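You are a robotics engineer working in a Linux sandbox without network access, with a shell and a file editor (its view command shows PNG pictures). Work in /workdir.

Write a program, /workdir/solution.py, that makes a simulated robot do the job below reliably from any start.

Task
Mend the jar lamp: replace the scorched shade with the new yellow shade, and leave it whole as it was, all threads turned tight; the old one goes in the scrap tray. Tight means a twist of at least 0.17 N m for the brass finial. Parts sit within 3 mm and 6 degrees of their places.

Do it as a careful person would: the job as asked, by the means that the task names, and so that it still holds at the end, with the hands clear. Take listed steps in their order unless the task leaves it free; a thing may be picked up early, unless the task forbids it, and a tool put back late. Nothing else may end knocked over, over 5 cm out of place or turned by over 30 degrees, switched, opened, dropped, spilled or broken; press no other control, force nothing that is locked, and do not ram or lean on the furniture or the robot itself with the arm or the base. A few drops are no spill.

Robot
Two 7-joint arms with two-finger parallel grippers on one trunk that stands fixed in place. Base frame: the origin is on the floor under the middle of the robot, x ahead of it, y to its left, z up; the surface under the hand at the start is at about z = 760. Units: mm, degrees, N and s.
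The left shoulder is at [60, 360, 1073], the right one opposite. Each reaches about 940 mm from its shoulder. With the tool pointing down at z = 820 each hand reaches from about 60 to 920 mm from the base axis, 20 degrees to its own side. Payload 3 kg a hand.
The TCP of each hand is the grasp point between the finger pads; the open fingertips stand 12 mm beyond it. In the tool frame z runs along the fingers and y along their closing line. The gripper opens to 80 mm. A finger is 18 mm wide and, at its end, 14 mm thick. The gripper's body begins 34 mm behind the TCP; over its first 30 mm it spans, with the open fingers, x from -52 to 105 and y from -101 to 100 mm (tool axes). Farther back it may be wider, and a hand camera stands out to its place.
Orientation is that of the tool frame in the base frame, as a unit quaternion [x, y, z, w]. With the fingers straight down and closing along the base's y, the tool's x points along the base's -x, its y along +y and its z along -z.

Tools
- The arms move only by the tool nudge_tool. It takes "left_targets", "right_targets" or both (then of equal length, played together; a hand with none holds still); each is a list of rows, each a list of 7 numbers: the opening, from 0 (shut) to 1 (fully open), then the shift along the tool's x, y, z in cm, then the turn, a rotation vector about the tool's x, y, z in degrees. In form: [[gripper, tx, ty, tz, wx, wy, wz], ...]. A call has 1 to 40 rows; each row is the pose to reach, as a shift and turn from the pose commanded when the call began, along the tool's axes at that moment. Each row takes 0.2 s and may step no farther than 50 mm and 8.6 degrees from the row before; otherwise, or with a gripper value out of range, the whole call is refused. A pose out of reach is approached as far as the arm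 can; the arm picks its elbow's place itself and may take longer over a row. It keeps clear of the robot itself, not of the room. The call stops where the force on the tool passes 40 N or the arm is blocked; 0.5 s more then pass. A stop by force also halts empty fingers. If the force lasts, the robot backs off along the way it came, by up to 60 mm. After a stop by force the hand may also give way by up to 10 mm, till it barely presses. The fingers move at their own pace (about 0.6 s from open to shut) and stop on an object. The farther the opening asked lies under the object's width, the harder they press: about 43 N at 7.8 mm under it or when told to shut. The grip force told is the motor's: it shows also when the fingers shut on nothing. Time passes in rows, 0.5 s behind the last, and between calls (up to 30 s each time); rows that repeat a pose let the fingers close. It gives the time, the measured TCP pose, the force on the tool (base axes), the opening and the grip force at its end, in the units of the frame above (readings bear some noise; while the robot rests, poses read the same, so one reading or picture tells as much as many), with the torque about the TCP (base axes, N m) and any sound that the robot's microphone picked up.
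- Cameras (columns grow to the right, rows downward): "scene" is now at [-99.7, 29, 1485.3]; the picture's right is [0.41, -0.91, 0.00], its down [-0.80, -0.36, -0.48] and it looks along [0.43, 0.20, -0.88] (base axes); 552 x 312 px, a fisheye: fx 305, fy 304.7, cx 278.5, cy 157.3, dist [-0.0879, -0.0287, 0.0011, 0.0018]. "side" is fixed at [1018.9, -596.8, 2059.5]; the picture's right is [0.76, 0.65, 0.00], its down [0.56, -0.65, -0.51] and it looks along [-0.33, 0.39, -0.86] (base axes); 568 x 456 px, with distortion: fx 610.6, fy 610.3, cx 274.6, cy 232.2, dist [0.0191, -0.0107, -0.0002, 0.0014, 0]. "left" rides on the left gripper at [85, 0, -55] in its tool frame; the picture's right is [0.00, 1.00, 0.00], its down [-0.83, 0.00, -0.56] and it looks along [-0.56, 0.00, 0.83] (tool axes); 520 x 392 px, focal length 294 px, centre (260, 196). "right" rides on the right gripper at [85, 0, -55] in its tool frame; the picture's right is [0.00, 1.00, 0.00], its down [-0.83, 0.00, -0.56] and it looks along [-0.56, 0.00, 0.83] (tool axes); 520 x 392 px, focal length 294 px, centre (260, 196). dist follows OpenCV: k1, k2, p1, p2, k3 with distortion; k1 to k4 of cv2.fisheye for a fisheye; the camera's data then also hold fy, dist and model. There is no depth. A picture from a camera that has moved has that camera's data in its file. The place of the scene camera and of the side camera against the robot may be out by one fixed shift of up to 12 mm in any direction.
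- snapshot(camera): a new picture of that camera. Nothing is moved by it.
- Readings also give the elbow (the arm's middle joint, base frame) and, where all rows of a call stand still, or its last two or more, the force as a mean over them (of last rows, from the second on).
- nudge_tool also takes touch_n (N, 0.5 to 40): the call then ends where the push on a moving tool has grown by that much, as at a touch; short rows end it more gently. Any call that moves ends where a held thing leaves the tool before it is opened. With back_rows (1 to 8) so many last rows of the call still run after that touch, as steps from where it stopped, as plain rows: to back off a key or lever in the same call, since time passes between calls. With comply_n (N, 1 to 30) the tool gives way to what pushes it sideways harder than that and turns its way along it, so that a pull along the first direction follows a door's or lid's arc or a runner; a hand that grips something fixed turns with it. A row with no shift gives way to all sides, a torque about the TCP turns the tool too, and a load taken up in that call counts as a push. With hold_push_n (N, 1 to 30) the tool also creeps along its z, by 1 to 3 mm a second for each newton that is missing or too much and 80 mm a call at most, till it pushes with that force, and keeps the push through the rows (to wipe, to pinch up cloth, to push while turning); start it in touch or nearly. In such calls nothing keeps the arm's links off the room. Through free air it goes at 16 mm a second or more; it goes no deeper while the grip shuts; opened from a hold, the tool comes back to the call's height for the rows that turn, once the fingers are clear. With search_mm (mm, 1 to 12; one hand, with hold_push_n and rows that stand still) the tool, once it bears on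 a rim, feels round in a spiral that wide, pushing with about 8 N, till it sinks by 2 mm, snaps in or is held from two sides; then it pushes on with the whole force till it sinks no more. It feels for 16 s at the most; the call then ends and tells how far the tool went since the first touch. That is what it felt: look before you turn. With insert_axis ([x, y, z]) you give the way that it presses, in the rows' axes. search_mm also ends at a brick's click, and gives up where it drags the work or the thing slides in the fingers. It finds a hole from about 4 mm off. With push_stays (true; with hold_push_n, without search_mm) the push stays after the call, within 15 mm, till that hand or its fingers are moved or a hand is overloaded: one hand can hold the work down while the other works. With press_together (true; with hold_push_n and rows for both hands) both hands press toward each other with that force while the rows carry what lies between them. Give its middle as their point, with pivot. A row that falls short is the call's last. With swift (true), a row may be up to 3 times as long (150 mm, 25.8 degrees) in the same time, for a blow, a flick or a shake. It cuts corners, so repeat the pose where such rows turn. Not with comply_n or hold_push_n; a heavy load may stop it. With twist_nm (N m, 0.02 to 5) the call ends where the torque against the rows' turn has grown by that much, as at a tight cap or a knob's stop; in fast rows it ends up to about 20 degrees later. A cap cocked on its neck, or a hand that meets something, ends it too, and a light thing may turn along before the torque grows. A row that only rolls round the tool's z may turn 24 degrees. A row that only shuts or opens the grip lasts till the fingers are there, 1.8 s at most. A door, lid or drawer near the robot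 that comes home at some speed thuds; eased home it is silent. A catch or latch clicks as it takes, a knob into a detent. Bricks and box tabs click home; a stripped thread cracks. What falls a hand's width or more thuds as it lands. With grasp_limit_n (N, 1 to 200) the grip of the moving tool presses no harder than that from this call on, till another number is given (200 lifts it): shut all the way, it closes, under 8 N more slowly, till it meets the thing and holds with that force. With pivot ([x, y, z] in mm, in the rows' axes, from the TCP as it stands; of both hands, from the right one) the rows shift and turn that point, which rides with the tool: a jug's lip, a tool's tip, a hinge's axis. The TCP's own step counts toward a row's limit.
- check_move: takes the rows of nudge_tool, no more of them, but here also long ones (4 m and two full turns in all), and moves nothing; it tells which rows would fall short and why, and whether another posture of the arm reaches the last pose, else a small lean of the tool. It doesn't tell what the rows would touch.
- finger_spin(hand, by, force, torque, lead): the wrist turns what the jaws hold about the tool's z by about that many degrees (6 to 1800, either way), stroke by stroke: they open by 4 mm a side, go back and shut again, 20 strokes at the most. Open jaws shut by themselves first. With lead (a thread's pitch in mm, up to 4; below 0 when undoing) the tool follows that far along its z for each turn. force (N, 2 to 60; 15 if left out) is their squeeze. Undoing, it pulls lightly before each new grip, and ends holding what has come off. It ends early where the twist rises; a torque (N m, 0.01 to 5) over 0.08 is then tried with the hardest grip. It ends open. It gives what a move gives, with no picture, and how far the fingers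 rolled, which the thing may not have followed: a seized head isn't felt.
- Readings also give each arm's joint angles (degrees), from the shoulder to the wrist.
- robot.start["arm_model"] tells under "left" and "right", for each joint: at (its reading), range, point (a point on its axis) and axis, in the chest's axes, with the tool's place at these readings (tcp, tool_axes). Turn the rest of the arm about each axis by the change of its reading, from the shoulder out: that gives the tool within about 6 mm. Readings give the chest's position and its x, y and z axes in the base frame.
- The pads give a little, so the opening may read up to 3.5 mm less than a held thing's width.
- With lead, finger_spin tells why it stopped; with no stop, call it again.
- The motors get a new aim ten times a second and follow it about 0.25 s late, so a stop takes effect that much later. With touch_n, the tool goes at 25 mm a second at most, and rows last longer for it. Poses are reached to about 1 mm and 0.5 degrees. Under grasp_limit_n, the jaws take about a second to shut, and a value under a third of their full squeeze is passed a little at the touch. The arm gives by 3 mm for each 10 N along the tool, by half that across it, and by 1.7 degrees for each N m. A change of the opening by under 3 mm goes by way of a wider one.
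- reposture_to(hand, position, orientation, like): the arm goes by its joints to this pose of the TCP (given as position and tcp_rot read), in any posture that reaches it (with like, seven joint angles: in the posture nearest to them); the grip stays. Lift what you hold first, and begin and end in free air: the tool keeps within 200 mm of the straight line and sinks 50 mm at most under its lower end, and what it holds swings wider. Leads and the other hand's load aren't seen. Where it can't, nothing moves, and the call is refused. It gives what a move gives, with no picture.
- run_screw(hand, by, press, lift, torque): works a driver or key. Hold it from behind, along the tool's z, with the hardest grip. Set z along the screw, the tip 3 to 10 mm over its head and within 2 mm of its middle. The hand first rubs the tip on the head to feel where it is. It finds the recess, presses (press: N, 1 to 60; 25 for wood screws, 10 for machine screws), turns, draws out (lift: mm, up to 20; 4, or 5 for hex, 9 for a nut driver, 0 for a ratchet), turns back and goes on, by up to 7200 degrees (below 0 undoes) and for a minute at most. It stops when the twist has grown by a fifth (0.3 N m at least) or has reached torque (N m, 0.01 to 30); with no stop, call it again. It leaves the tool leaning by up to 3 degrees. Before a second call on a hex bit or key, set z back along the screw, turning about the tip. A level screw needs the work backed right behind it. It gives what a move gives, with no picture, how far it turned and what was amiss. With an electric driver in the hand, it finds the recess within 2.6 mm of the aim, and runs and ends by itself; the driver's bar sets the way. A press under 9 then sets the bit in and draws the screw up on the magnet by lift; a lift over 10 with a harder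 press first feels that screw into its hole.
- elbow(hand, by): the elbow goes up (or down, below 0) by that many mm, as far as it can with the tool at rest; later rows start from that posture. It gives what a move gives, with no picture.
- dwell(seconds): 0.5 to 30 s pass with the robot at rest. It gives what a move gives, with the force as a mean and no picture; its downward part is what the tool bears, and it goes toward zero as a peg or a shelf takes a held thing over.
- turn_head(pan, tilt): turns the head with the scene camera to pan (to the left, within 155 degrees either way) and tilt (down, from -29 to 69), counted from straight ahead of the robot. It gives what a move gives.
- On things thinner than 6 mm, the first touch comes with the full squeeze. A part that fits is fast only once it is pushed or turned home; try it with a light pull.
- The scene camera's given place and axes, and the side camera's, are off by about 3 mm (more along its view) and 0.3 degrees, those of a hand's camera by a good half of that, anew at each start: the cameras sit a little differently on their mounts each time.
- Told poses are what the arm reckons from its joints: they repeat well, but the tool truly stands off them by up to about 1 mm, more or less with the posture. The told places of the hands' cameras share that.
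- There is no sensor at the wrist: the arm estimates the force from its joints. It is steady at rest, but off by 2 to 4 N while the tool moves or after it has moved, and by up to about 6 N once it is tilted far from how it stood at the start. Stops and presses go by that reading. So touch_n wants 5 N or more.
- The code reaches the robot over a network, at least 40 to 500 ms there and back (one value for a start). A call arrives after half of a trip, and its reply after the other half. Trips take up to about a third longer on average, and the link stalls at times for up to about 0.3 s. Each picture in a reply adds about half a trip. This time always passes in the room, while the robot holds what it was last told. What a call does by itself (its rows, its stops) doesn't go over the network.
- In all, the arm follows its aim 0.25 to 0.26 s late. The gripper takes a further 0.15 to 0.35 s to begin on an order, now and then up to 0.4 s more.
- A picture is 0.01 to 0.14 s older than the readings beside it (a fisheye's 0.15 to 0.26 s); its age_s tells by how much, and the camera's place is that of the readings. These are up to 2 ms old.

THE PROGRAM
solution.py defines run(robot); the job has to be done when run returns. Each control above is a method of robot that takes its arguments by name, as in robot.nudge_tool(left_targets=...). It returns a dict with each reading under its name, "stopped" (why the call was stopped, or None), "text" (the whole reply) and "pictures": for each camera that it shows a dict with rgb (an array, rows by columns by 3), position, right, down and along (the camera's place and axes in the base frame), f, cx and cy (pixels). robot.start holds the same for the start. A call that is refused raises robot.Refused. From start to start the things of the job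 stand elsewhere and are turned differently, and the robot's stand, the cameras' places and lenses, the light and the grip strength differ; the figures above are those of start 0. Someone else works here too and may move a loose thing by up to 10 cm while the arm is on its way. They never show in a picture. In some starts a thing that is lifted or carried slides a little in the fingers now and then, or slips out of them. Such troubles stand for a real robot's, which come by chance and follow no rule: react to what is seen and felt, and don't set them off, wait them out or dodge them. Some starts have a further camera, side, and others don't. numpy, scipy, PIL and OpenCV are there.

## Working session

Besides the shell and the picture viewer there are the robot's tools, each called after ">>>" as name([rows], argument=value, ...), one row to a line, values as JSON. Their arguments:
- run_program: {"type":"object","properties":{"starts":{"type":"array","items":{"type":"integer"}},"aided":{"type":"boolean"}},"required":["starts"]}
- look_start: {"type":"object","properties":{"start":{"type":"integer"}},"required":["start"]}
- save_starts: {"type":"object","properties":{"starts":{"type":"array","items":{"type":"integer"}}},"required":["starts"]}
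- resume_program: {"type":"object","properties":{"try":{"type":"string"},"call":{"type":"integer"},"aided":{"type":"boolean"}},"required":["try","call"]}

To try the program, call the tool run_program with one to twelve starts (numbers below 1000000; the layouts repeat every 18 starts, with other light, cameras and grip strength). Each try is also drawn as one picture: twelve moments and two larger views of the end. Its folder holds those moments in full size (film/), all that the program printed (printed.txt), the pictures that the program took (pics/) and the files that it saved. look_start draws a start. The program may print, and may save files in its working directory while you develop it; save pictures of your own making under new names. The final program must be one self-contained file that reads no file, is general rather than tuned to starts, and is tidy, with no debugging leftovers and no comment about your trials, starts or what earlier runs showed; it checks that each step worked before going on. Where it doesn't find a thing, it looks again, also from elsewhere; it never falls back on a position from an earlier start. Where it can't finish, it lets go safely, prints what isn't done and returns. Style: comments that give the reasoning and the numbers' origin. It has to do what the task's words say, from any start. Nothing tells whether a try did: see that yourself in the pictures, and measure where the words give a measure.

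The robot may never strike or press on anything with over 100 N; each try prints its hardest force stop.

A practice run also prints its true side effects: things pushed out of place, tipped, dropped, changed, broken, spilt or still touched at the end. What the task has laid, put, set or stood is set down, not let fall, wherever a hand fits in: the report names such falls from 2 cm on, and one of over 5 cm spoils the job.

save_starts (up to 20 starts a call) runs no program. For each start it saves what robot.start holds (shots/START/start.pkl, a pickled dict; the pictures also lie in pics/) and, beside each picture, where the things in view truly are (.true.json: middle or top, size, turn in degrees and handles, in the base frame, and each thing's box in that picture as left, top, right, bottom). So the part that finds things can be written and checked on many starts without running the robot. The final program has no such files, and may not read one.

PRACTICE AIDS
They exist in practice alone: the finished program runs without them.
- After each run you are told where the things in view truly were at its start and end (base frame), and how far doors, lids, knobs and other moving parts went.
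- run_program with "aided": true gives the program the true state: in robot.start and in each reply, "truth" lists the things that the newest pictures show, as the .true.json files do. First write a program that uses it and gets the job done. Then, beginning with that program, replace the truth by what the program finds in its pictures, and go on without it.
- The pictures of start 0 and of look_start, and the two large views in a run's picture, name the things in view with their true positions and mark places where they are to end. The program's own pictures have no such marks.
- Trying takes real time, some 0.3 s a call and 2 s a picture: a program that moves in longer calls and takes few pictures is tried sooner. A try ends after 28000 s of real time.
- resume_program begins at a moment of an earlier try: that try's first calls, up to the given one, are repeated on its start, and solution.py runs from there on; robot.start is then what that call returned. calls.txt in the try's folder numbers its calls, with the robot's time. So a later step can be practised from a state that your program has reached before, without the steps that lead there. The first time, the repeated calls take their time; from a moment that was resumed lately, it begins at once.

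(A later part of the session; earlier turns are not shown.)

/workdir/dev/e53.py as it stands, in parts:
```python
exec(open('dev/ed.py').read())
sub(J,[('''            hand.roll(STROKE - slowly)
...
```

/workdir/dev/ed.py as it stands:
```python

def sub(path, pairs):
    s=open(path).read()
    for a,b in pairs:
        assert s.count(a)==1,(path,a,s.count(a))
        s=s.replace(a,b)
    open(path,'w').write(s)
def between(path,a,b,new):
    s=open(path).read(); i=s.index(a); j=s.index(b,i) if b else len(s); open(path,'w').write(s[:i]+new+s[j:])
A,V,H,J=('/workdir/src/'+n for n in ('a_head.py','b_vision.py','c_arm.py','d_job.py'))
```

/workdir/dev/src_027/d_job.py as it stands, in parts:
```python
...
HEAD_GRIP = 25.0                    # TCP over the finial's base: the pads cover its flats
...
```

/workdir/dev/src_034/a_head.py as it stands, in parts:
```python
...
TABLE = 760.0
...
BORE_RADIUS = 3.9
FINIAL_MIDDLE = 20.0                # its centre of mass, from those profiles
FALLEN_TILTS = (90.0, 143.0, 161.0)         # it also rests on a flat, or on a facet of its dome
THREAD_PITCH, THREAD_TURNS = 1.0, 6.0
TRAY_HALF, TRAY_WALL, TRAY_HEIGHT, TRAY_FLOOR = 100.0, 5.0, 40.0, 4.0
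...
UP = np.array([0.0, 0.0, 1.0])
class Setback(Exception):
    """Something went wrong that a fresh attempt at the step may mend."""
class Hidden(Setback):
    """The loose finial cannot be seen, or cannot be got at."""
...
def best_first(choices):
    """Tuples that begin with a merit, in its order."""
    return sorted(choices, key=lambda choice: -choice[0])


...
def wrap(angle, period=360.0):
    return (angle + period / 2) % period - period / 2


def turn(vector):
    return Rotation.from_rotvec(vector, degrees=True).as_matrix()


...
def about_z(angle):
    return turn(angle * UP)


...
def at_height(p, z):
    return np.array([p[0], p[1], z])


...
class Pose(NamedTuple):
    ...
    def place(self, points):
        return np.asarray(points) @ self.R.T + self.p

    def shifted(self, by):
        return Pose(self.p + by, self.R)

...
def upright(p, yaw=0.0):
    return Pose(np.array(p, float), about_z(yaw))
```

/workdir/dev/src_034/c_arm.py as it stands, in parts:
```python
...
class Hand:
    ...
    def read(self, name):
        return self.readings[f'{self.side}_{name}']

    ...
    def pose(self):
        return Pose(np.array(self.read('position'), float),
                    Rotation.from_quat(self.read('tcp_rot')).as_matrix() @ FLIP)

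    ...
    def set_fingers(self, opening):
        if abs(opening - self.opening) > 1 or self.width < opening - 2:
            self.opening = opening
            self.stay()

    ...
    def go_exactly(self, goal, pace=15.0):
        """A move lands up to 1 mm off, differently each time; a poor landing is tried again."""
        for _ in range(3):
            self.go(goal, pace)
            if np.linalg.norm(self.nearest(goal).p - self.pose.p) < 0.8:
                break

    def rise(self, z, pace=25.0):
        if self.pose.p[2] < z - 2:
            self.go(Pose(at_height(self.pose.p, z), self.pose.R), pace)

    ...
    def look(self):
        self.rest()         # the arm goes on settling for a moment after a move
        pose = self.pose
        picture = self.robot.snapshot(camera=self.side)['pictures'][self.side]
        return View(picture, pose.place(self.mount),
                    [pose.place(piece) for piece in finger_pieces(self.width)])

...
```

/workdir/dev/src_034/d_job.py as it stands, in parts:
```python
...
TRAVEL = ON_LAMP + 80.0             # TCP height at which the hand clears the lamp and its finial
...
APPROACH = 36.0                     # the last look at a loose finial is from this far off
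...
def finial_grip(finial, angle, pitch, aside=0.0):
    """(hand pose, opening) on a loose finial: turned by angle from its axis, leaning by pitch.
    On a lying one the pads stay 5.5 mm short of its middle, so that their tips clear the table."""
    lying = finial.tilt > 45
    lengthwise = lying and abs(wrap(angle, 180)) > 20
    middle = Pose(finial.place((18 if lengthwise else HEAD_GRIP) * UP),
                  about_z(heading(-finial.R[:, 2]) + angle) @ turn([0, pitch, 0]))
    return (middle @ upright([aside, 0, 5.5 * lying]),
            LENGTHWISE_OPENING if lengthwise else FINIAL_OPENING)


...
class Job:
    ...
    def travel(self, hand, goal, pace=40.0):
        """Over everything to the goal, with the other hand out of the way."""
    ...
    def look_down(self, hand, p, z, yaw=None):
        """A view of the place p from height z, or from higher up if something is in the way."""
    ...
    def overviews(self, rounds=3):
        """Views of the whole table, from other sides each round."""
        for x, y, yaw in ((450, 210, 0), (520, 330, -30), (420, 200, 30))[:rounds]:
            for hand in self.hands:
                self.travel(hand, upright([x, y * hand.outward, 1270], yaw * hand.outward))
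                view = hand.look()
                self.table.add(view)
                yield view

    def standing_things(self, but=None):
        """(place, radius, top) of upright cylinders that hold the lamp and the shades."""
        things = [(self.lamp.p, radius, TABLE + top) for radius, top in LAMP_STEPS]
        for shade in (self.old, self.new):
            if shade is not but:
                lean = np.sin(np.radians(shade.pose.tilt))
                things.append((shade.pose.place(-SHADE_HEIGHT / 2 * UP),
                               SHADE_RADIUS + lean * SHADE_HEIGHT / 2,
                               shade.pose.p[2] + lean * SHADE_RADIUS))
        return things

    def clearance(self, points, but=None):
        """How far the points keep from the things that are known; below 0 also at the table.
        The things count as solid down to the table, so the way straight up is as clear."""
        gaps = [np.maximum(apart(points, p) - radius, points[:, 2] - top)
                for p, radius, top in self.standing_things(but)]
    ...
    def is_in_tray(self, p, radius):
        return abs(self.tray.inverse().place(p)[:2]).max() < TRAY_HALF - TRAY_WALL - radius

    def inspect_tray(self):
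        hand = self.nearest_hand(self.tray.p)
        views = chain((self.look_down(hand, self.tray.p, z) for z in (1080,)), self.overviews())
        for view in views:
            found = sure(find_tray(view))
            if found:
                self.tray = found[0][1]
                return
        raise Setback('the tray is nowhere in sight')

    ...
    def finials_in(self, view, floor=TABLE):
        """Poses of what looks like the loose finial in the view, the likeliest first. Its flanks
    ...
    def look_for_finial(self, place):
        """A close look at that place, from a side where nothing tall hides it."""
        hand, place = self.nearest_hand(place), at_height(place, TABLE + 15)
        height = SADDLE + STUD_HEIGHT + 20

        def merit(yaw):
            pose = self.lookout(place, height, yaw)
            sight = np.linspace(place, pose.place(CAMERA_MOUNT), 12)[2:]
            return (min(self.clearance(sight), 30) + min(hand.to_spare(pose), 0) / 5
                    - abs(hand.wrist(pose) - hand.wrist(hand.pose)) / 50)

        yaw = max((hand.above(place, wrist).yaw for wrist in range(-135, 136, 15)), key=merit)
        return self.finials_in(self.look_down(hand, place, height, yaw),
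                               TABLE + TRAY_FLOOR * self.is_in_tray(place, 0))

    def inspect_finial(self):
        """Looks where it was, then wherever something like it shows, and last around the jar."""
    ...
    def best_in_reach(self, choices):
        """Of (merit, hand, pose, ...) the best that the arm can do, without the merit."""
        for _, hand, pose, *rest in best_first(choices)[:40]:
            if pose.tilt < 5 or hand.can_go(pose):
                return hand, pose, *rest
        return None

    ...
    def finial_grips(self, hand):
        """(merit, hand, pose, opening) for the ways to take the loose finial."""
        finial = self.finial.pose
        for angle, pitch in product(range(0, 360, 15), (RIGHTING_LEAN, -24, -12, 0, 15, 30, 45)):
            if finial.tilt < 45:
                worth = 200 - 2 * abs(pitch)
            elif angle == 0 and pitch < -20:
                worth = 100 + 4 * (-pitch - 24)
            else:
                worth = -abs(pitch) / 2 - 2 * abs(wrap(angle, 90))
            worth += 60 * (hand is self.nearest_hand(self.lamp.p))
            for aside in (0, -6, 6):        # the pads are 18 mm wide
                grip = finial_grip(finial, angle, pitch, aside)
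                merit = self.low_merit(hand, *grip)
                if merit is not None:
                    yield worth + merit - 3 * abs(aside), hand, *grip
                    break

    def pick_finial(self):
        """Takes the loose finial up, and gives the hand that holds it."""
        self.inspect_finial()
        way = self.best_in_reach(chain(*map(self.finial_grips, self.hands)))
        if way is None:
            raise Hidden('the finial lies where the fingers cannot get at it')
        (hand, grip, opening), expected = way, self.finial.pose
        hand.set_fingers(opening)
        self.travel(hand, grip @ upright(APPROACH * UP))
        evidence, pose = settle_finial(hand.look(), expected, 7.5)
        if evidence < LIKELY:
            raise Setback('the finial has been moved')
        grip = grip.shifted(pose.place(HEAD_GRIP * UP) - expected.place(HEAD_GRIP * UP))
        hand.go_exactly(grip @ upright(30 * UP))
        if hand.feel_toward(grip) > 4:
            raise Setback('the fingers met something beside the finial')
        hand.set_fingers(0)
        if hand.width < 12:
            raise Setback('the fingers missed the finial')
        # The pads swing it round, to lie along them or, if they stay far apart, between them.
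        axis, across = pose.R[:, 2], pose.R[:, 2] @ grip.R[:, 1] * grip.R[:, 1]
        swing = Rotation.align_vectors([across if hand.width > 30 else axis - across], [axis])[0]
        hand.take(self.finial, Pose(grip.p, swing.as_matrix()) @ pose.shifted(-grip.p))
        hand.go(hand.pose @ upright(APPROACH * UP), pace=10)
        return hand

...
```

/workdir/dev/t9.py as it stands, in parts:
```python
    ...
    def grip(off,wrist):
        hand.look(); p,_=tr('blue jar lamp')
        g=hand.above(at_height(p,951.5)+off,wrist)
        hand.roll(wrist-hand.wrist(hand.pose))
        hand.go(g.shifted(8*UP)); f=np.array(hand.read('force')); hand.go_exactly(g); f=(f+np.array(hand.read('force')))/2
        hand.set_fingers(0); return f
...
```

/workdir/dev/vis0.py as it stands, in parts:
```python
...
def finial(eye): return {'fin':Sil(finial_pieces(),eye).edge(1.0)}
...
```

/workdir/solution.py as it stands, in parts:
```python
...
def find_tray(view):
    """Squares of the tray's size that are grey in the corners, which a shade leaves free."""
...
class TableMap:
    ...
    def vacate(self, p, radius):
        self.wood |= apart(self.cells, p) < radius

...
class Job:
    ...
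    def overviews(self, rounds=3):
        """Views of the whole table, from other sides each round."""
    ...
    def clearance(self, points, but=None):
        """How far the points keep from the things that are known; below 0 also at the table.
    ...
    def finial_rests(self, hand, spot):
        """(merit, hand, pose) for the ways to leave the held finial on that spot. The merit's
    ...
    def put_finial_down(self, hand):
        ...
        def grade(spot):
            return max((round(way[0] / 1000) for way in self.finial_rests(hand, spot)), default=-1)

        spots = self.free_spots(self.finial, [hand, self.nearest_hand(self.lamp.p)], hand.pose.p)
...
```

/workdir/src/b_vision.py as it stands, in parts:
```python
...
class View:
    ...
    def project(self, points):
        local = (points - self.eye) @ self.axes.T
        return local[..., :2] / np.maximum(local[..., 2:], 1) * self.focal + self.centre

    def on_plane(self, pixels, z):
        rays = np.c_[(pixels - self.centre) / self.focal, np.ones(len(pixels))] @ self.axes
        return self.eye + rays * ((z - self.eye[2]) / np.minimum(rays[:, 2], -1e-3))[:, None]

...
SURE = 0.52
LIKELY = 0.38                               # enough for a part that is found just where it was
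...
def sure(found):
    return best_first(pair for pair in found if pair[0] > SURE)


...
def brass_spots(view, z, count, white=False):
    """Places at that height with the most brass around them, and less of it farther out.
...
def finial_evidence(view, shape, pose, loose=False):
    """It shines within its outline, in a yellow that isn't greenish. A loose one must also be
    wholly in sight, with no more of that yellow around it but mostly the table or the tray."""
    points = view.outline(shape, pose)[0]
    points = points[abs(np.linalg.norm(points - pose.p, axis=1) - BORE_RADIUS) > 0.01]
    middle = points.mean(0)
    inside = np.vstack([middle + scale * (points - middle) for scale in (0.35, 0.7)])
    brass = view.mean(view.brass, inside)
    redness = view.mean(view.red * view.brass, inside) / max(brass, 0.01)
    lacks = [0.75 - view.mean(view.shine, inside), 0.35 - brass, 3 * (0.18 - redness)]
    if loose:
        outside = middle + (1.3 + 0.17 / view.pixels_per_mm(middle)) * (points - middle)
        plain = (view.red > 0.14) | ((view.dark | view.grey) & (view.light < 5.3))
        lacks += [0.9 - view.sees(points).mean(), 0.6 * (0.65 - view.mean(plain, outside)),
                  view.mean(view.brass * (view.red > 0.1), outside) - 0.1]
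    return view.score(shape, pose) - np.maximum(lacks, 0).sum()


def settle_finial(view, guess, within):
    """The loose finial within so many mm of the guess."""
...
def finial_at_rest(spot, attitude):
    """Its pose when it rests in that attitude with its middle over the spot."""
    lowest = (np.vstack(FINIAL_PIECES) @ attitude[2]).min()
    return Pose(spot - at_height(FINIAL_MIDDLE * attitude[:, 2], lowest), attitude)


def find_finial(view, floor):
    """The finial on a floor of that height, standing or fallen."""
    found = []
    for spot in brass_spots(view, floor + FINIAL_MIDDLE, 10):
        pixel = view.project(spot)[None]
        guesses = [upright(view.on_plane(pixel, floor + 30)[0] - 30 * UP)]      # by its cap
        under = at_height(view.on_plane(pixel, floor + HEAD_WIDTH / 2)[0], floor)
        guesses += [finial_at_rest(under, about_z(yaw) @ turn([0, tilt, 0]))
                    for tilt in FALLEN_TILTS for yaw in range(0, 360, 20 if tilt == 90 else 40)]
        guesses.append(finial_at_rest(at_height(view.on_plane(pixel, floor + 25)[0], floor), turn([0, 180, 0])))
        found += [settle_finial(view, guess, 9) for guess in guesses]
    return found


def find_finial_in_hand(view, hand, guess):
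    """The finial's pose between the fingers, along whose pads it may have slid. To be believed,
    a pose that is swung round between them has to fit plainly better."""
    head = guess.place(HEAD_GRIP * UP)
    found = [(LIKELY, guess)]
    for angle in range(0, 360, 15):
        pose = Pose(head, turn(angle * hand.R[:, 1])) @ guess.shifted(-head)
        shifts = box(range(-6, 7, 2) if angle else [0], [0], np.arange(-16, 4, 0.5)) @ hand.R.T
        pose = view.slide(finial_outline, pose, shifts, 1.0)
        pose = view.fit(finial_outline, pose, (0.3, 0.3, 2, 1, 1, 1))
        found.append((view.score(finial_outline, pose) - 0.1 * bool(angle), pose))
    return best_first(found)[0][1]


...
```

```bash
cd /workdir && python3 - <<'E'
exec(open('dev/ed.py').read())
sub(A,[('''FALLEN_TILTS = (90.0, 143.0, 161.0)         # it also rests on a flat, or on a facet of its dome
''','''# It rests on its base, a flat, its dome's slope or its crown: (tilt, step in which to try yaws).
FINIAL_RESTS = ((0, 360), (90, 20), (143, 40), (180, 360))
''')])
between(V,'def find_finial(view, floor):','def find_finial_in_hand','''def settle_resting_finial(view, spot):
    """The finial in each way that it can rest, with its middle about over the spot."""
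    return [settle_finial(view, finial_at_rest(spot, about_z(yaw) @ turn([0, tilt, 0])), 9)
            for tilt, step in FINIAL_RESTS for yaw in range(0, 360, step)]


def find_finial(view, floor):
    """The finial on a floor of that height, standing or fallen."""
    found = []
    for spot in brass_spots(view, floor + FINIAL_MIDDLE, 10):
        # What shines is the cap of one that stands, and else about its middle.
        cap, middle = (view.on_plane(view.project(spot)[None], floor + z)[0] for z in (30, 12))
        found.append(settle_finial(view, upright(at_height(cap, floor)), 9))
        found += settle_resting_finial(view, at_height(middle, floor))
    return found


''')
sub(V,[('''    points = points[abs(np.linalg.norm(points - pose.p, axis=1) - BORE_RADIUS) > 0.01]
''','''    points = points[np.linalg.norm(points - pose.p, axis=1) > BORE_RADIUS + 1]  # not the bore's
''')])
sub(J,[('''    lying = finial.tilt > 45
    lengthwise = lying and abs(wrap(angle, 180)) > 20
''','''    lying = finial.tilt > 45
    lengthwise = lying and abs(wrap(angle, 180)) > 20 or finial.tilt > 170
'''),
('''            elif angle == 0 and pitch < -20:''','''            elif pitch < -20 and (angle == 0 or finial.tilt > 170):''')])
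between(J,'    def pick_finial(self):','        hand.go_exactly(grip @ upright(30 * UP))','''    def approach_finial(self):
        """Brings a hand up to the loose finial for a last look; gives (hand, grip). From there it
        shows better than from above which way up it is, which may call for another grip."""
        self.inspect_finial()
        for _ in range(2):
            way = self.best_in_reach(chain(*map(self.finial_grips, self.hands)))
            if way is None:
                raise Hidden('the finial lies where the fingers cannot get at it')
            (hand, grip, opening), expected = way, self.finial.pose
            hand.set_fingers(opening)
            self.travel(hand, grip @ upright(APPROACH * UP))
            view, spot = hand.look(), at_height(expected.place(FINIAL_MIDDLE * UP), TABLE)
            evidence, self.finial.pose = settle_finial(view, expected, 7.5)
            others = sure(settle_resting_finial(view, spot)) if evidence < SURE else []
            if others:
                self.finial.pose = others[0][1]
                hand.rise(TRAVEL)
            elif evidence > LIKELY:
                return hand, grip.shifted(self.finial.pose.place(HEAD_GRIP * UP)
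                                          - expected.place(HEAD_GRIP * UP))
            else:
                break
        raise Setback('the finial is not where it seemed to be')

    def pick_finial(self):
        """Takes the loose finial up, and gives the hand that holds it."""
        (hand, grip), pose = self.approach_finial(), None
''')
E
sed -n '/def approach_finial/,/def fetch_finial/p' src/d_job.py
```

```text
    def approach_finial(self):
        """Brings a hand up to the loose finial for a last look; gives (hand, grip). From there it
        shows better than from above which way up it is, which may call for another grip."""
        self.inspect_finial()
        for _ in range(2):
            way = self.best_in_reach(chain(*map(self.finial_grips, self.hands)))
            if way is None:
                raise Hidden('the finial lies where the fingers cannot get at it')
            (hand, grip, opening), expected = way, self.finial.pose
            hand.set_fingers(opening)
            self.travel(hand, grip @ upright(APPROACH * UP))
            view, spot = hand.look(), at_height(expected.place(FINIAL_MIDDLE * UP), TABLE)
            evidence, self.finial.pose = settle_finial(view, expected, 7.5)
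            others = sure(settle_resting_finial(view, spot)) if evidence < SURE else []
            if others:
                self.finial.pose = others[0][1]
                hand.rise(TRAVEL)
            elif evidence > LIKELY:
                return hand, grip.shifted(self.finial.pose.place(HEAD_GRIP * UP)
                                          - expected.place(HEAD_GRIP * UP))
            else:
                break
        raise Setback('the finial is not where it seemed to be')

    def pick_finial(self):
        """Takes the loose finial up, and gives the hand that holds it."""
        (hand, grip), pose = self.approach_finial(), None
        hand.go_exactly(grip @ upright(30 * UP))
        if hand.feel_toward(grip) > 4:
            raise Setback('the fingers met something beside the finial')
        hand.set_fingers(0)
        if hand.width < 12:
            raise Setback('the fingers missed the finial')
        # The pads swing it round, to lie along them or, if they stay far apart, between them.
        axis, across = pose.R[:, 2], pose.R[:, 2] @ grip.R[:, 1] * grip.R[:, 1]
        swing = Rotation.align_vectors([across if hand.width > 30 else axis - across], [axis])[0]
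        hand.take(self.finial, Pose(grip.p, swing.as_matrix()) @ pose.shifted(-grip.p))
        hand.go(hand.pose @ upright(APPROACH * UP), pace=10)
        return hand

    def fetch_finial(self, hand):
```

```bash
cd /workdir && python3 - <<'E'
exec(open('dev/ed.py').read())
between(J,'            view, spot = hand.look(), at_height(expected','        hand.go_exactly(grip @ upright(30 * UP))','''            view = hand.look()
            evidence, self.finial.pose = settle_finial(view, expected, 7.5)
            if evidence < SURE:
                spot = self.floor_under(expected.place(FINIAL_MIDDLE * UP))
                rival, pose = best_first(settle_resting_finial(view, spot))[0]
                if rival > max(SURE, evidence + 0.1):
                    self.finial.pose = pose
                    hand.rise(TRAVEL)
                    continue
            if evidence < LIKELY:
                break
            head, expected_head = (p.place(HEAD_GRIP * UP) for p in (self.finial.pose, expected))
            return hand, grip.shifted(head - expected_head)
        raise Setback('the finial is not where it seemed to be')

    def pick_finial(self):
        """Takes the loose finial up, and gives the hand that holds it."""
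        hand, grip = self.approach_finial()
''')
sub(J,[('''        axis, across = pose.R[:, 2], pose.R[:, 2] @ grip.R[:, 1] * grip.R[:, 1]
''','''        pose = self.finial.pose
        axis, across = pose.R[:, 2], pose.R[:, 2] @ grip.R[:, 1] * grip.R[:, 1]
'''),
('''    def inspect_tray(self):''','''    def floor_under(self, p):
        return at_height(p, TABLE + TRAY_FLOOR * self.is_in_tray(p, 0))

    def inspect_tray(self):'''),
('''        return self.finials_in(self.look_down(hand, place, height, yaw),
                               TABLE + TRAY_FLOOR * self.is_in_tray(place, 0))
''','''        return self.finials_in(self.look_down(hand, place, height, yaw), self.floor_under(place)[2])
''')])
E
cat build.sh; ls dev | tr '\n' ' '; awk 'length>100' src/[a-y]_*.py; sed -n 228,242p runs/034_start426/calls.txt; grep -n "mount\|spots" runs/034_start426/log.txt | head; grep -n "find_tray\|settle_shade" runs/034_start426/log.txt | sed -n '1,60p' | cut -c1-120 | tail -32
```

```text
#!/bin/bash
cd /workdir
if [ "$1" = dev ]; then cat src/[a-z]_*.py > solution.py; else cat src/[a-y]_*.py > solution.py; fi
python3 -c "import ast;ast.parse(open('solution.py').read())" && wc -l solution.py; python3 -m pyflakes solution.py 2>/dev/null
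exit 0
e1.py e2.py e3.py e30.py e31.py e32.py e33.py e34.py e35.py e36.py e37.py e4.py e5.py e50.py e51.py e52.py e53.py e6.py e7.py e8.py ed.py fault.py fault2.py fault3.py fault4.py fd.pkl fd.py fd_c.pkl ld.py lg.py mont.py src_027 src_029 src_031 src_034 t1.py t10.py t11.py t12.py t13.py t14.py t15.py t16.py t17.py t18.py t2.py t20.py t21.pkl t21.py t22.py t23.py t24.py t25.py t26.py t27.py t3.py t33.py t34.py t35.py t36.pkl t36.py t37.py t38.pkl t38.py t39.py t4.py t40.py t41.py t42.py t43.py t5.py t50.py t51.pkl t51.py t52.py t53.py t54.py t55.py t56.py t57.py t6.py t60.py t61.pkl t61.py t62.py t7.py t8.py t9.py tt.py vis0.py vw.py xlib.py zoom.py 228 346.0 s snapshot
229 346.9 s nudge_tool
230 348.5 s nudge_tool
231 349.5 s nudge_tool
232 350.6 s dwell
233 350.7 s snapshot
234 356.2 s nudge_tool
235 357.4 s nudge_tool
236 361.2 s nudge_tool
237 363.0 s nudge_tool
238 364.1 s dwell
239 364.1 s snapshot
240 367.4 s nudge_tool
241 369.0 s nudge_tool
242 369.9 s nudge_tool
33:[  37.7] >> correct_mount   
34:[  37.7]     mount (1.11,-0.35,-0.28)
170:[ 188.4] >> free_spots finial  
171:[ 188.4]     spots (790,-210) (725,-200) (775,-565) (670,-185) (760,-620) (620,-160) (630,65) (730,-530)
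284:[ 289.0] >> correct_mount   
285:[ 289.0]     mount (-0.95,1.93,-0.57)
461:[ 427.2] >> free_spots finial  
462:[ 427.2]     spots (765,-210) (770,-565) (710,-195) (760,-620) (650,-180) (635,105) (730,-525) (615,-135)
231:[ 245.3]     settle_shade 0.45 (696.2,-356.8,904.7) yaw 165.1 tilt 5.2 (0.1s)
232:[ 245.3]     settle_shade 0.67 (694.9,-358.9,908.1) yaw 164.7 tilt 0.5 (0.1s)
233:[ 245.3]     settle_shade 0.38 (694.1,-359.8,912.2) yaw 164.6 tilt 7.1 (0.1s)
234:[ 245.3]     settle_shade 0.26 (694.9,-359.3,912.3) yaw 164.6 tilt 14.1 (0.1s)
235:[ 245.3]     settle_shade 0.18 (701.9,-349.6,933.7) yaw 160.6 tilt 23.9 (0.1s)
241:[ 251.5]     settle_shade 0.27 (696.0,-356.9,844.4) yaw 162.1 tilt 22.7 (0.1s)
242:[ 251.5]     settle_shade 0.32 (696.3,-357.3,847.4) yaw 163.8 tilt 14.5 (0.1s)
243:[ 251.5]     settle_shade 0.42 (697.6,-357.1,850.5) yaw 164.2 tilt 6.1 (0.1s)
244:[ 251.5]     settle_shade 0.65 (695.5,-359.1,854.5) yaw 164.9 tilt 0.1 (0.1s)
245:[ 251.5]     settle_shade 0.39 (695.7,-358.9,855.4) yaw 165.4 tilt 6.5 (0.1s)
246:[ 251.5]     settle_shade 0.28 (694.6,-360.5,859.9) yaw 163.9 tilt 13.8 (0.1s)
247:[ 251.5]     settle_shade -0.23 (707.1,-348.9,878.2) yaw 163.0 tilt 24.5 (0.1s)
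258:[ 259.7]     settle_shade 0.81 (695.6,-359.4,854.2) yaw 164.5 tilt 0.2 (0.1s)
273:[ 274.3]     settle_shade 0.90 (703.5,232.9,850.9) yaw -53.5 tilt 0.4 (0.1s)
277:[ 278.2]     settle_shade 0.91 (704.8,234.7,850.8) yaw -53.9 tilt 0.0 (0.1s)
280:[ 283.5]     settle_shade 0.82 (701.6,232.7,850.4) yaw -53.8 tilt 0.0 (0.1s)
283:[ 289.0]     settle_shade 0.91 (701.8,236.5,850.5) yaw -53.5 tilt 0.0 (0.1s)
294:[ 300.4]     settle_shade 0.92 (702.3,235.0,850.1) yaw -53.6 tilt 0.1 (0.1s)
302:[ 309.9]     settle_shade 0.19 (704.7,231.2,1037.4) yaw -53.1 tilt 23.8 (0.1s)
303:[ 309.9]     settle_shade 0.25 (705.2,231.4,1039.0) yaw -53.1 tilt 15.7 (0.1s)
304:[ 309.9]     settle_shade 0.34 (703.1,234.4,1044.6) yaw -53.2 tilt 6.9 (0.1s)
305:[ 309.9]     settle_shade 0.60 (702.6,235.2,1047.9) yaw -53.7 tilt 0.1 (0.1s)
306:[ 309.9]     settle_shade 0.30 (701.8,236.6,1052.4) yaw -53.5 tilt 8.1 (0.1s)
307:[ 309.9]     settle_shade 0.18 (702.8,235.5,1051.8) yaw -54.8 tilt 15.6 (0.1s)
308:[ 309.9]     settle_shade 0.12 (709.8,224.7,1058.6) yaw -51.1 tilt 24.1 (0.1s)
315:[ 316.1]     settle_shade 0.23 (765.0,-43.4,1035.0) yaw -163.9 tilt 23.3 (0.1s)
316:[ 316.1]     settle_shade 0.28 (766.5,-43.1,1039.3) yaw -164.5 tilt 14.6 (0.1s)
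317:[ 316.1]     settle_shade 0.38 (766.1,-43.3,1039.7) yaw -164.9 tilt 8.4 (0.1s)
318:[ 316.1]     settle_shade 0.70 (768.0,-42.8,1045.1) yaw -164.7 tilt 0.3 (0.1s)
319:[ 316.1]     settle_shade 0.36 (768.0,-42.7,1047.0) yaw -164.3 tilt 8.2 (0.1s)
320:[ 316.1]     settle_shade 0.25 (768.9,-42.6,1050.2) yaw -164.8 tilt 15.9 (0.1s)
321:[ 316.1]     settle_shade 0.14 (755.7,-44.6,1055.6) yaw -166.4 tilt 24.0 (0.1s)
```

```bash
cd /workdir && cat > dev/res426.py <<'E'

# ---- dev only: take up the state of 034_start426 at call 239
def _survey(self):
    self.hands[1].opening = 40.0
    self.hands[1].rise(TRAVEL)
    for v in self.overviews(1): pass
    self.lamp = self.new.pose = upright([775.2, -45.6, 935.0], -164.7)
    self.old.pose = upright([695.6, -359.4, 854.0], 164.5)
    self.tray = sure(find_tray(v))[0][1]
    self.finial.pose, self.spoke_yaw, self.gap = upright([790, -210, 760]), -164.7, None
    self.depth = 775 + 71
    self.table.vacate(np.array([702, 235, 0.]), 71)
Job.survey = _survey
Job.take_finial_off = lambda self: None
E
./build.sh dev && cat dev/res426.py >> solution.py
```

```text
1912 solution.py
```

>>> resume_program(try="034_start426", call=239, aided=true)

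```text
start 426: the program ran to its end; ended at 951 s after 410 calls; force stops 0; side effects: none; picture: runs/035_start426/film.png
truly, at the start (base frame, mm): blue jar lamp middle [773.0, -45.0, 849.0], turned -135.0 degrees; yellow shade middle [702.0, 234.0, 805.0], turned -24.0 degrees; brass finial middle [773.0, -45.0, 944.0], turned -135.0 degrees; scorched shade middle [773.0, -45.0, 890.0], turned -135.0 degrees; scrap tray top [694.0, -358.0, 764.0], turned -90.0 degrees; scrap tray middle [694.0, -358.0, 780.0], turned -90.0 degrees
truly, at the end (base frame, mm): blue jar lamp middle [775.0, -42.0, 849.0], turned -141.0 degrees; yellow shade middle [775.0, -41.0, 890.0], turned -142.0 degrees; brass finial middle [775.0, -42.0, 944.0], turned 142.0 degrees; scorched shade middle [695.0, -359.0, 809.0], turned 75.0 degrees; scrap tray top [694.0, -358.0, 764.0], turned -90.0 degrees
truly, parts that move: peg lever turns from 0 (shut) to 15 (open) degrees: 7.3 at the start, 7.3 to 7.3 on the way, 7.3 at the end; peg lever turns from 0 (shut) to 15 (open) degrees: 7.3 at the start, 7.3 to 7.3 on the way, 7.3 at the end; peg lever turns from 0 (shut) to 15 (open) degrees: -0 at the start, -0 to -0 on the way, -0 at the end; peg lever turns from 0 (shut) to 15 (open) degrees: -0 at the start, -0 to -0 on the way, -0 at the end; peg lever turns from 0 (shut) to 15 (open) degrees: -0 at the start, -0 to -0 on the way, -0 at the end; peg lever turns from 0 (shut) to 15 (open) degrees: -0 at the start, -0 to -0 on the way, -0 at the end; peg lever turns from 0 (shut) to 15 (open) degrees: -0 at the start, -0 to -0 on the way, -0 at the end; peg lever turns from 0 (shut) to 15 (open) degrees: -0 at the start, -0 to -0 on the way, -0 at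 the end
Done: find the lamp, the yellow shade and the tray.
Done: take the finial off.
Done: put the scorched shade in the tray.
Done: seat the yellow shade on the lamp.
Setback: the finial has left the fingers.
The finial stood a twist of 0.29 N m.
Done: screw the finial on tight.
Done: check the lamp.
calls 410 views 58 t 950.8
```

```bash
cd /workdir && grep -E "TRUTH brass|finial|held|!!" runs/035_start426/log.txt | cut -c1-190 | head -130
```

```text
[   0.0]       TRUTH brass finial ([735.0, -221.0, 777.0], 170.0, 180)
[ 404.5] >> fasten_finial
[ 412.0]     find_finial_on_stud None (0.0s)
[ 412.0] >> bring_finial right
[ 412.0] >> fetch_finial right
[ 412.0] >> pick_finial
[ 412.0] >> approach_finial
[ 412.0] >> inspect_finial
[ 412.0] >> look_for_finial 
[ 417.0]     find_finial 0.71 (736.6,-222.8,795.4) yaw 178.7 tilt 180.0 | 0.62 (742.2,-223.7,760.0) yaw -1.1 tilt 0.0 | 0.61 (742.0,-226.5,790.8) yaw -33.7 tilt 143.0 (3.6s)
[ 417.0] >> look_for_finial 
[ 425.8]     find_finial 0.78 (734.8,-220.8,795.4) yaw 179.7 tilt 180.0 | 0.76 (744.5,-217.8,790.8) yaw 14.5 tilt 143.0 | 0.73 (741.0,-220.1,760.0) yaw -0.6 tilt 0.0 (3.4s)
[ 443.2]     settle_finial 0.83 (734.7,-219.8,795.4) yaw 179.2 tilt 180.0 (0.0s)
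[ 448.2]       TRUTH brass finial ([736.0, -221.0, 778.0], 170.0, 180)
[ 449.6]       TRUTH brass finial ([735.0, -221.0, 813.0], 170.0, 180)
[ 449.6] >> put_finial_down right
[ 449.6] >> free_spots finial  
[ 452.5]       TRUTH brass finial ([735.0, -222.0, 972.0], 170.0, 180)
[ 456.5]       TRUTH brass finial ([766.0, -209.0, 974.0], -67.0, 180)
[ 457.3]       TRUTH brass finial ([766.0, -208.0, 959.0], -67.0, 180)
[ 457.3] >> see_held_finial right
[ 458.4]     find_finial_in_hand (765.8,-209.6,977.3) yaw -58.1 tilt 179.2 (0.3s)
[ 458.4]     held (0.6,-0.2,11.8) yaw -115.2 tilt 179.3
[ 460.9]       TRUTH brass finial ([764.0, -209.0, 947.0], -22.0, 180)
[ 462.9]       TRUTH brass finial ([764.0, -209.0, 797.0], -22.0, 179)
[ 465.4]       TRUTH brass finial ([764.0, -208.0, 778.0], -22.0, 180)
[ 466.6]       TRUTH brass finial ([764.0, -209.0, 778.0], -22.0, 180)
[ 467.6]       TRUTH brass finial ([764.0, -209.0, 777.0], -22.0, 180)
[ 469.0] >> pick_finial
[ 469.0] >> approach_finial
[ 469.0] >> inspect_finial
[ 469.0] >> look_for_finial 
[ 475.3]     find_finial 0.74 (765.1,-208.2,795.4) yaw -177.3 tilt 180.0 | 0.70 (769.4,-217.1,790.8) yaw -55.6 tilt 143.0 | 0.70 (773.3,-211.9,790.8) yaw -27.3 tilt 143.0 (3.6s)
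[ 485.9]     settle_finial 0.71 (765.0,-210.0,795.4) yaw -175.5 tilt 180.0 (0.0s)
[ 493.3]       TRUTH brass finial ([764.0, -209.0, 817.0], -19.0, 180)
[ 493.3] >> put_finial_down right
[ 493.3] >> free_spots finial  
[ 495.9]       TRUTH brass finial ([764.0, -208.0, 962.0], -19.0, 180)
[ 498.3]       TRUTH brass finial ([765.0, -209.0, 963.0], -80.0, 180)
[ 498.3] >> see_held_finial right
[ 499.4]     find_finial_in_hand (764.8,-210.7,980.8) yaw 124.2 tilt 179.2 (0.3s)
[ 499.4]     held (-0.3,-0.3,15.6) yaw 67.0 tilt 179.6
[ 501.9]       TRUTH brass finial ([764.0, -208.0, 948.0], -35.0, 180)
[ 504.1]       TRUTH brass finial ([764.0, -209.0, 798.0], -35.0, 180)
[ 506.5]       TRUTH brass finial ([765.0, -209.0, 778.0], -35.0, 180)
[ 508.9]       TRUTH brass finial ([765.0, -209.0, 777.0], -35.0, 180)
[ 510.3] >> pick_finial
[ 510.3] >> approach_finial
[ 510.3] >> inspect_finial
[ 510.3] >> look_for_finial 
[ 516.7]     find_finial 0.70 (765.4,-208.8,795.4) yaw -179.0 tilt 180.0 | 0.69 (769.9,-217.9,790.8) yaw -56.5 tilt 143.0 | 0.69 (773.7,-212.5,790.8) yaw -27.3 tilt 143.0 (3.4s)
[ 527.0]     settle_finial 0.73 (765.1,-210.3,795.4) yaw -177.5 tilt 180.0 (0.0s)
[ 531.5]       TRUTH brass finial ([765.0, -210.0, 778.0], -35.0, 180)
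[ 532.9]       TRUTH brass finial ([764.0, -210.0, 813.0], -35.0, 180)
[ 532.9] >> put_finial_down right
[ 532.9] >> free_spots finial  
[ 535.5]       TRUTH brass finial ([765.0, -210.0, 960.0], -35.0, 180)
[ 537.9]       TRUTH brass finial ([765.0, -209.0, 960.0], -95.0, 180)
[ 537.9] >> see_held_finial right
[ 539.0]       TRUTH brass finial ([765.0, -209.0, 959.0], -95.0, 180)
[ 539.0]     find_finial_in_hand (765.5,-209.7,977.0) yaw 121.9 tilt 179.9 (0.3s)
[ 539.0]     held (0.4,-0.3,12.1) yaw 64.6 tilt 179.7
[ 541.5]       TRUTH brass finial ([764.0, -210.0, 948.0], -51.0, 180)
[ 543.5]       TRUTH brass finial ([765.0, -208.0, 798.0], -51.0, 180)
[ 546.1]       TRUTH brass finial ([765.0, -210.0, 777.0], -51.0, 180)
[ 547.2]       TRUTH brass finial ([765.0, -209.0, 778.0], -51.0, 180)
[ 548.4]       TRUTH brass finial ([764.0, -210.0, 777.0], -51.0, 180)
[ 549.8] >> pick_finial
[ 549.8] >> approach_finial
[ 549.8] >> inspect_finial
[ 549.8] >> look_for_finial 
[ 556.1]     find_finial 0.72 (764.6,-209.3,795.4) yaw -177.0 tilt 180.0 | 0.70 (773.0,-212.3,790.8) yaw -23.0 tilt 143.0 | 0.69 (769.1,-218.2,790.8) yaw -54.4 tilt 143.0 (3.6s)
[ 566.4]     settle_finial 0.71 (764.2,-210.6,795.4) yaw -176.6 tilt 180.0 (0.0s)
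[ 570.9]       TRUTH brass finial ([764.0, -210.0, 778.0], -51.0, 180)
[ 572.3]       TRUTH brass finial ([758.0, -209.0, 778.0], -58.0, 144)
[ 572.3] >> put_finial_down right
[ 572.3] >> free_spots finial  
[ 573.9] #136 r 6 rows (0.0,0.1,-0.1,-14.6,0.0,0.0,-0.0)  -> (764.5,-211.6,818.1) yaw 116.8 tilt 0.7 F (-0.1,-2.4,0.5) Tz 0.27 w 0.0 28.3 j7 -82.2 ['stopped in row 1 (right hand): the held t
[ 573.9]       TRUTH brass finial ([758.0, -209.0, 777.0], -59.0, 145)
[ 573.9] !! put_finial_down Setback the finial has left the fingers
[ 573.9] !! fetch_finial Setback the finial has left the fingers
[ 573.9] !! bring_finial Setback the finial has left the fingers
[ 573.9] !! fasten_finial Setback the finial has left the fingers
[ 578.5] >> fasten_finial
[ 582.2]     find_finial_on_stud None (0.0s)
[ 582.2] >> bring_finial right
[ 582.2] >> fetch_finial right
[ 582.2] >> pick_finial
[ 582.2] >> approach_finial
[ 582.2] >> inspect_finial
[ 582.2] >> look_for_finial 
[ 588.5]     find_finial 0.69 (747.7,-211.2,790.8) yaw -169.1 tilt 143.0 | 0.65 (738.5,-208.1,772.3) yaw -4.1 tilt 90.0 | 0.60 (749.0,-214.2,790.8) yaw -154.8 tilt 143.0 (3.3s)
[ 599.6]     settle_finial 0.66 (747.4,-210.8,790.8) yaw -172.5 tilt 143.0 (0.0s)
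[ 603.8]       TRUTH brass finial ([759.0, -208.0, 778.0], -55.0, 166)
[ 605.2]       TRUTH brass finial ([758.0, -209.0, 809.0], -55.0, 167)
[ 605.2] >> put_finial_down right
[ 605.2] >> free_spots finial  
[ 607.8]       TRUTH brass finial ([756.0, -208.0, 955.0], -55.0, 167)
[ 609.7]       TRUTH brass finial ([765.0, -209.0, 957.0], -98.0, 166)
[ 609.7] >> see_held_finial right
[ 610.8]       TRUTH brass finial ([765.0, -209.0, 956.0], -98.0, 166)
[ 610.8]     find_finial_in_hand (761.6,-206.4,974.0) yaw 143.6 tilt 177.1 (0.3s)
[ 610.8]     held (1.3,5.1,8.5) yaw 86.2 tilt 177.0
[ 616.2]       TRUTH brass finial ([760.0, -213.0, 947.0], 129.0, 157)
[ 618.1]       TRUTH brass finial ([761.0, -212.0, 796.0], 129.0, 158)
[ 620.5]       TRUTH brass finial ([761.0, -211.0, 778.0], 129.0, 157)
[ 621.7]       TRUTH brass finial ([761.0, -212.0, 778.0], 129.0, 157)
[ 622.9]       TRUTH brass finial ([763.0, -214.0, 777.0], 128.0, 145)
[ 624.3] >> pick_finial
[ 624.3] >> approach_finial
[ 624.3] >> inspect_finial
[ 624.3] >> look_for_finial 
[ 630.3]     find_finial 0.70 (770.6,-220.7,790.8) yaw -44.4 tilt 143.0 | 0.58 (774.0,-228.9,772.2) yaw 111.5 tilt 90.0 | 0.56 (771.9,-220.5,790.8) yaw -24.7 tilt 143.0 (3.3s)
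[ 636.7]     settle_finial 0.76 (769.8,-220.1,790.8) yaw -43.6 tilt 143.0 (0.0s)
[ 640.9]       TRUTH brass finial ([764.0, -215.0, 778.0], 126.0, 146)
[ 642.3]       TRUTH brass finial ([763.0, -215.0, 814.0], 126.0, 146)
[ 642.3] >> put_finial_down right
[ 642.3] >> free_spots finial  
[ 645.9]       TRUTH brass finial ([763.0, -215.0, 981.0], 126.0, 146)
[ 649.9]       TRUTH brass finial ([772.0, -614.0, 980.0], -150.0, 146)
[ 650.7]       TRUTH brass finial ([772.0, -615.0, 969.0], -150.0, 147)
[ 650.7] >> see_held_finial right
[ 651.7]       TRUTH brass finial ([771.0, -614.0, 968.0], -150.0, 147)
[ 651.7]     find_finial_in_hand (778.2,-612.7,984.6) yaw 40.4 tilt 144.4 (0.2s)
[ 651.7]     held (20.4,-0.6,18.9) yaw 15.8 tilt 143.9
[ 656.0]       TRUTH brass finial ([760.0, -617.0, 940.0], -59.0, 96)
[ 658.0]       TRUTH brass finial ([759.0, -617.0, 788.0], -60.0, 97)
[ 660.2]       TRUTH brass finial ([759.0, -617.0, 774.0], -59.0, 97)
[ 661.4]       TRUTH brass finial ([759.0, -617.0, 773.0], -59.0, 97)
[ 662.6]       TRUTH brass finial ([763.0, -616.0, 773.0], -6.0, 91)
```

```bash
cd /workdir && sed -n '/^\[ 485.9\]     settle/,/^\[ 493.3\] >> put/p;/^\[ 566.4\]     settle/,/^\[ 573.9\] !! put/p' runs/035_start426/log.txt | cut -c1-260;  grep -E "TRUTH brass|finial|held|!!" runs/035_start426/log.txt | cut -c1-190 | sed -n '131,200p'
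```

```text
[ 485.9]     settle_finial 0.71 (765.0,-210.0,795.4) yaw -175.5 tilt 180.0 (0.0s)
[ 486.9] #80 r 1 rows (0.6,0.1,0.1,0.6,0.2,0.1,0.0)  -> (764.5,-209.3,811.9) yaw 117.6 tilt 0.3 F (-0.1,-1.6,1.6) Tz 0.05 w 49.8 0.0 j7 -82.1 
[ 487.7] #81 r 1 rows (0.6,0.1,-0.0,-0.1,-0.3,0.0,0.0)  -> (765.1,-210.4,813.8) yaw 117.6 tilt 0.3 F (0.6,-1.5,0.9) Tz 0.12 w 49.8 0.0 j7 -82.5 
[ 488.5] #82 r 1 rows (0.6,-0.0,-0.0,0.1,0.2,0.1,0.0)  -> (765.3,-210.4,812.6) yaw 117.6 tilt 0.3 F (0.3,-1.4,1.5) Tz 0.12 w 49.8 0.0 j7 -82.5 
[ 490.3] #83 r 6 rows (0.6,-0.0,-0.0,3.0,0.2,0.1,0.0) {'touch_n': 6.0} -> (765.0,-209.3,782.6) yaw 117.6 tilt 0.3 F (0.2,-0.4,1.1) Tz 0.14 w 49.8 0.0 j7 -81.9 
[ 491.7] #84 r 1 rows (0.0,0.0,0.0,0.0,0.0,0.0,0.0)  -> (764.9,-209.4,782.8) yaw 117.6 tilt 0.3 F (-0.1,-0.6,0.8) Tz 0.2 w 23.8 35.7 j7 -81.9 
[ 493.3] #85 r 4 rows (0.0,0.0,-0.0,-3.6,0.0,-0.0,0.0)  -> (764.7,-209.6,819.1) yaw 117.6 tilt 0.3 F (-0.4,-0.8,0.6) Tz 0.15 w 23.7 35.5 j7 -82.4 
[ 493.3]       TRUTH brass finial ([764.0, -209.0, 817.0], -19.0, 180)
[ 493.3] >> put_finial_down right
[ 566.4]     settle_finial 0.71 (764.2,-210.6,795.4) yaw -176.6 tilt 180.0 (0.0s)
[ 567.4] #132 r 1 rows (0.6,0.2,0.1,0.6,0.1,0.1,-0.0)  -> (764.6,-210.6,812.9) yaw 116.9 tilt 0.3 F (-0.7,-2.2,1.3) Tz 0.15 w 49.8 0.0 j7 -82.4 
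[ 569.2] #133 r 6 rows (0.6,-0.0,0.0,3.0,0.0,0.3,-0.0) {'touch_n': 6.0} -> (764.7,-211.1,782.5) yaw 116.9 tilt 0.7 F (-1.7,-0.8,2.9) Tz 0.18 w 49.8 0.1 j7 -81.6 
[ 570.9] #134 r 1 rows (0.0,0.0,0.0,0.0,0.0,0.0,0.0)  -> (764.6,-211.2,782.3) yaw 116.9 tilt 0.6 F (-1.8,-0.9,2.5) Tz 0.25 w 23.8 36.0 j7 -81.6 
[ 570.9]       TRUTH brass finial ([764.0, -210.0, 778.0], -51.0, 180)
[ 572.3] #135 r 4 rows (0.0,0.0,0.0,-3.6,-0.0,0.0,0.0)  -> (764.0,-210.5,819.4) yaw 116.9 tilt 0.6 F (-0.5,-0.2,0.3) Tz 0.08 w 14.6 0.1 j7 -82.1 
[ 572.3]       TRUTH brass finial ([758.0, -209.0, 778.0], -58.0, 144)
[ 572.3] >> put_finial_down right
[ 572.3] >> free_spots finial  
[ 572.3]     spots (765,-210) (770,-565) (710,-195) (760,-620) (655,-180) (730,-525) (615,-140) (640,110)
[ 573.9] #136 r 6 rows (0.0,0.1,-0.1,-14.6,0.0,0.0,-0.0)  -> (764.5,-211.6,818.1) yaw 116.8 tilt 0.7 F (-0.1,-2.4,0.5) Tz 0.27 w 0.0 28.3 j7 -82.2 ['stopped in row 1 (right hand): the held thing left the tool; the commanded pose is now the measured one']
[ 573.9]       TRUTH brass finial ([758.0, -209.0, 777.0], -59.0, 145)
[ 573.9] !! put_finial_down Setback the finial has left the fingers
[ 663.8] >> pick_finial
[ 663.8] >> approach_finial
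[ 663.8] >> inspect_finial
[ 663.8] >> look_for_finial 
[ 670.5]     find_finial 0.74 (764.0,-599.2,772.3) yaw -87.0 tilt 90.0 | 0.71 (764.0,-600.4,772.3) yaw -79.2 tilt 90.0 | 0.68 (763.4,-608.6,790.8) yaw 90.8 tilt 143.0 (1.5s)
[ 674.9]     settle_finial 0.74 (762.3,-600.2,772.3) yaw -86.4 tilt 90.0 (0.0s)
[ 679.1]       TRUTH brass finial ([763.0, -616.0, 772.0], -5.0, 91)
[ 680.5]       TRUTH brass finial ([763.0, -631.0, 805.0], -5.0, 91)
[ 680.5] >> put_finial_down right
[ 680.5] >> free_spots finial  
[ 685.0]       TRUTH brass finial ([761.0, -631.0, 975.0], -5.0, 91)
[ 688.1]       TRUTH brass finial ([778.0, -596.0, 970.0], -22.0, 68)
[ 689.0]       TRUTH brass finial ([777.0, -596.0, 957.0], -23.0, 68)
[ 689.0] >> see_held_finial right
[ 690.1]     find_finial_in_hand (790.0,-590.4,951.0) yaw -153.1 tilt 67.0 (0.3s)
[ 690.1]     held (22.8,-0.1,-14.4) yaw -179.1 tilt 66.8
[ 696.3]       TRUTH brass finial ([769.0, -600.0, 947.0], 108.0, 15)
[ 697.5]       TRUTH brass finial ([771.0, -599.0, 943.0], 121.0, 7)
[ 699.4]       TRUTH brass finial ([771.0, -601.0, 794.0], 120.0, 7)
[ 701.6]       TRUTH brass finial ([770.0, -600.0, 778.0], 120.0, 7)
[ 702.8]       TRUTH brass finial ([771.0, -600.0, 778.0], 121.0, 7)
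[ 704.0]       TRUTH brass finial ([769.0, -599.0, 777.0], 121.0, 0)
[ 705.4] >> pick_finial
[ 705.4] >> approach_finial
[ 705.4] >> inspect_finial
[ 705.4] >> look_for_finial 
[ 712.0]     find_finial 0.75 (769.1,-599.8,760.0) yaw -0.3 tilt 0.0 | 0.75 (769.1,-599.7,760.0) yaw -0.5 tilt 0.0 | 0.75 (769.1,-599.8,760.0) yaw -0.3 tilt 0.0 (2.1s)
[ 719.4]     settle_finial 0.65 (769.2,-600.0,760.0) yaw -3.3 tilt 0.0 (0.1s)
[ 724.1]       TRUTH brass finial ([768.0, -599.0, 778.0], 121.0, 0)
[ 725.5]       TRUTH brass finial ([768.0, -599.0, 814.0], 121.0, 0)
[ 725.5] >> set_finial_on_stud right
[ 727.5]       TRUTH brass finial ([768.0, -599.0, 971.0], 121.0, 0)
[ 732.7]       TRUTH brass finial ([774.0, -70.0, 988.0], 173.0, 0)
[ 733.5]       TRUTH brass finial ([775.0, -47.0, 990.0], 175.0, 0)
[ 734.3]       TRUTH brass finial ([775.0, -46.0, 990.0], 175.0, 0)
[ 734.3] >> see_held_finial right
[ 735.4]     find_finial_in_hand (775.4,-45.7,972.6) yaw 51.2 tilt 0.9 (0.3s)
[ 735.4]     held (0.5,-0.3,-24.4) yaw -152.7 tilt 0.8
[ 736.9]       TRUTH brass finial ([774.0, -45.0, 960.0], 175.0, 1)
[ 739.1]       TRUTH brass finial ([774.0, -46.0, 950.0], 175.0, 0)
[ 740.5]       TRUTH brass finial ([774.0, -46.0, 951.0], 175.0, 0)
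[ 741.5]     find_finial_on_stud (775.3,-45.7,934.0) yaw -164.4 tilt 0.0 (0.0s)
[ 742.9]       TRUTH brass finial ([774.0, -46.0, 950.0], 175.0, 0)
[ 745.0]     find_finial_on_stud (774.8,-46.0,933.6) yaw -164.1 tilt 0.0 (0.0s)
[ 753.0]       TRUTH brass finial ([774.0, -46.0, 950.0], -95.0, 0)
[ 759.5]     find_finial_on_stud (775.0,-45.7,933.1) yaw -164.4 tilt 0.0 (0.0s)
[ 766.4]       TRUTH brass finial ([774.0, -45.0, 949.0], -4.0, 0)
[ 768.0]       TRUTH brass finial ([774.0, -45.0, 949.0], -5.0, 0)
[ 772.3]     find_finial_on_stud (775.0,-44.9,931.9) yaw -163.8 tilt 0.0 (0.0s)
[ 780.7]       TRUTH brass finial ([774.0, -45.0, 948.0], 86.0, 0)
[ 782.5]       TRUTH brass finial ([774.0, -45.0, 948.0], 85.0, 0)
[ 786.8]     find_finial_on_stud (775.4,-44.3,931.3) yaw -166.3 tilt 0.0 (0.0s)
[ 793.7]       TRUTH brass finial ([776.0, -44.0, 948.0], 176.0, 1)
[ 795.8]       TRUTH brass finial ([775.0, -43.0, 947.0], 175.0, 0)
[ 800.2]     find_finial_on_stud (775.7,-42.6,930.8) yaw -168.8 tilt 0.0 (0.0s)
[ 806.4]       TRUTH brass finial ([775.0, -43.0, 947.0], -94.0, 0)
[ 808.4]       TRUTH brass finial ([775.0, -43.0, 947.0], -95.0, 0)
[ 812.7]     find_finial_on_stud (775.6,-42.2,930.0) yaw -169.3 tilt 0.0 (0.0s)
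[ 818.9]       TRUTH brass finial ([775.0, -42.0, 946.0], -5.0, 0)
[ 825.4]     find_finial_on_stud (775.7,-41.5,929.2) yaw -170.0 tilt 0.0 (0.0s)
[ 831.5]       TRUTH brass finial ([775.0, -42.0, 945.0], 85.0, 0)
[ 837.9]     find_finial_on_stud (775.7,-41.0,928.7) yaw -170.5 tilt 0.0 (0.0s)
[ 841.0]       TRUTH brass finial ([775.0, -41.0, 945.0], 85.0, 0)
[ 844.3]     find_finial_on_stud (775.8,-40.8,928.4) yaw -170.5 tilt 0.0 (0.0s)
[ 854.7]       TRUTH brass finial ([775.0, -42.0, 945.0], 85.0, 0)
[ 859.6]       TRUTH brass finial ([775.0, -42.0, 945.0], 76.0, 0)
[ 860.8]       TRUTH brass finial ([775.0, -42.0, 945.0], 67.0, 0)
[ 862.0]       TRUTH brass finial ([775.0, -42.0, 945.0], 58.0, 0)
[ 863.2]       TRUTH brass finial ([775.0, -42.0, 945.0], 49.0, 0)
[ 864.4]       TRUTH brass finial ([775.0, -42.0, 945.0], 40.0, 0)
```

```bash
cd /workdir && python3 - <<'E'
exec(open('dev/ed.py').read())
sub(J,[('''            return max((round(way[0] / 1000) for way in self.finial_rests(hand, spot)), default=-1)
''','''            best = max((round(way[0] / 1000) for way in self.finial_rests(hand, spot)), default=-1)
            # Left as it comes, it needs room for the hand to lean any way when it is taken again.
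            return best, (best < 1) * min(self.clearance(spot[None] + 10 * UP), 180)
''')])
E
awk 'length>100' src/[a-y]_*.py; ./build.sh dev && cat dev/res426.py >> solution.py
```

```text
1914 solution.py
```

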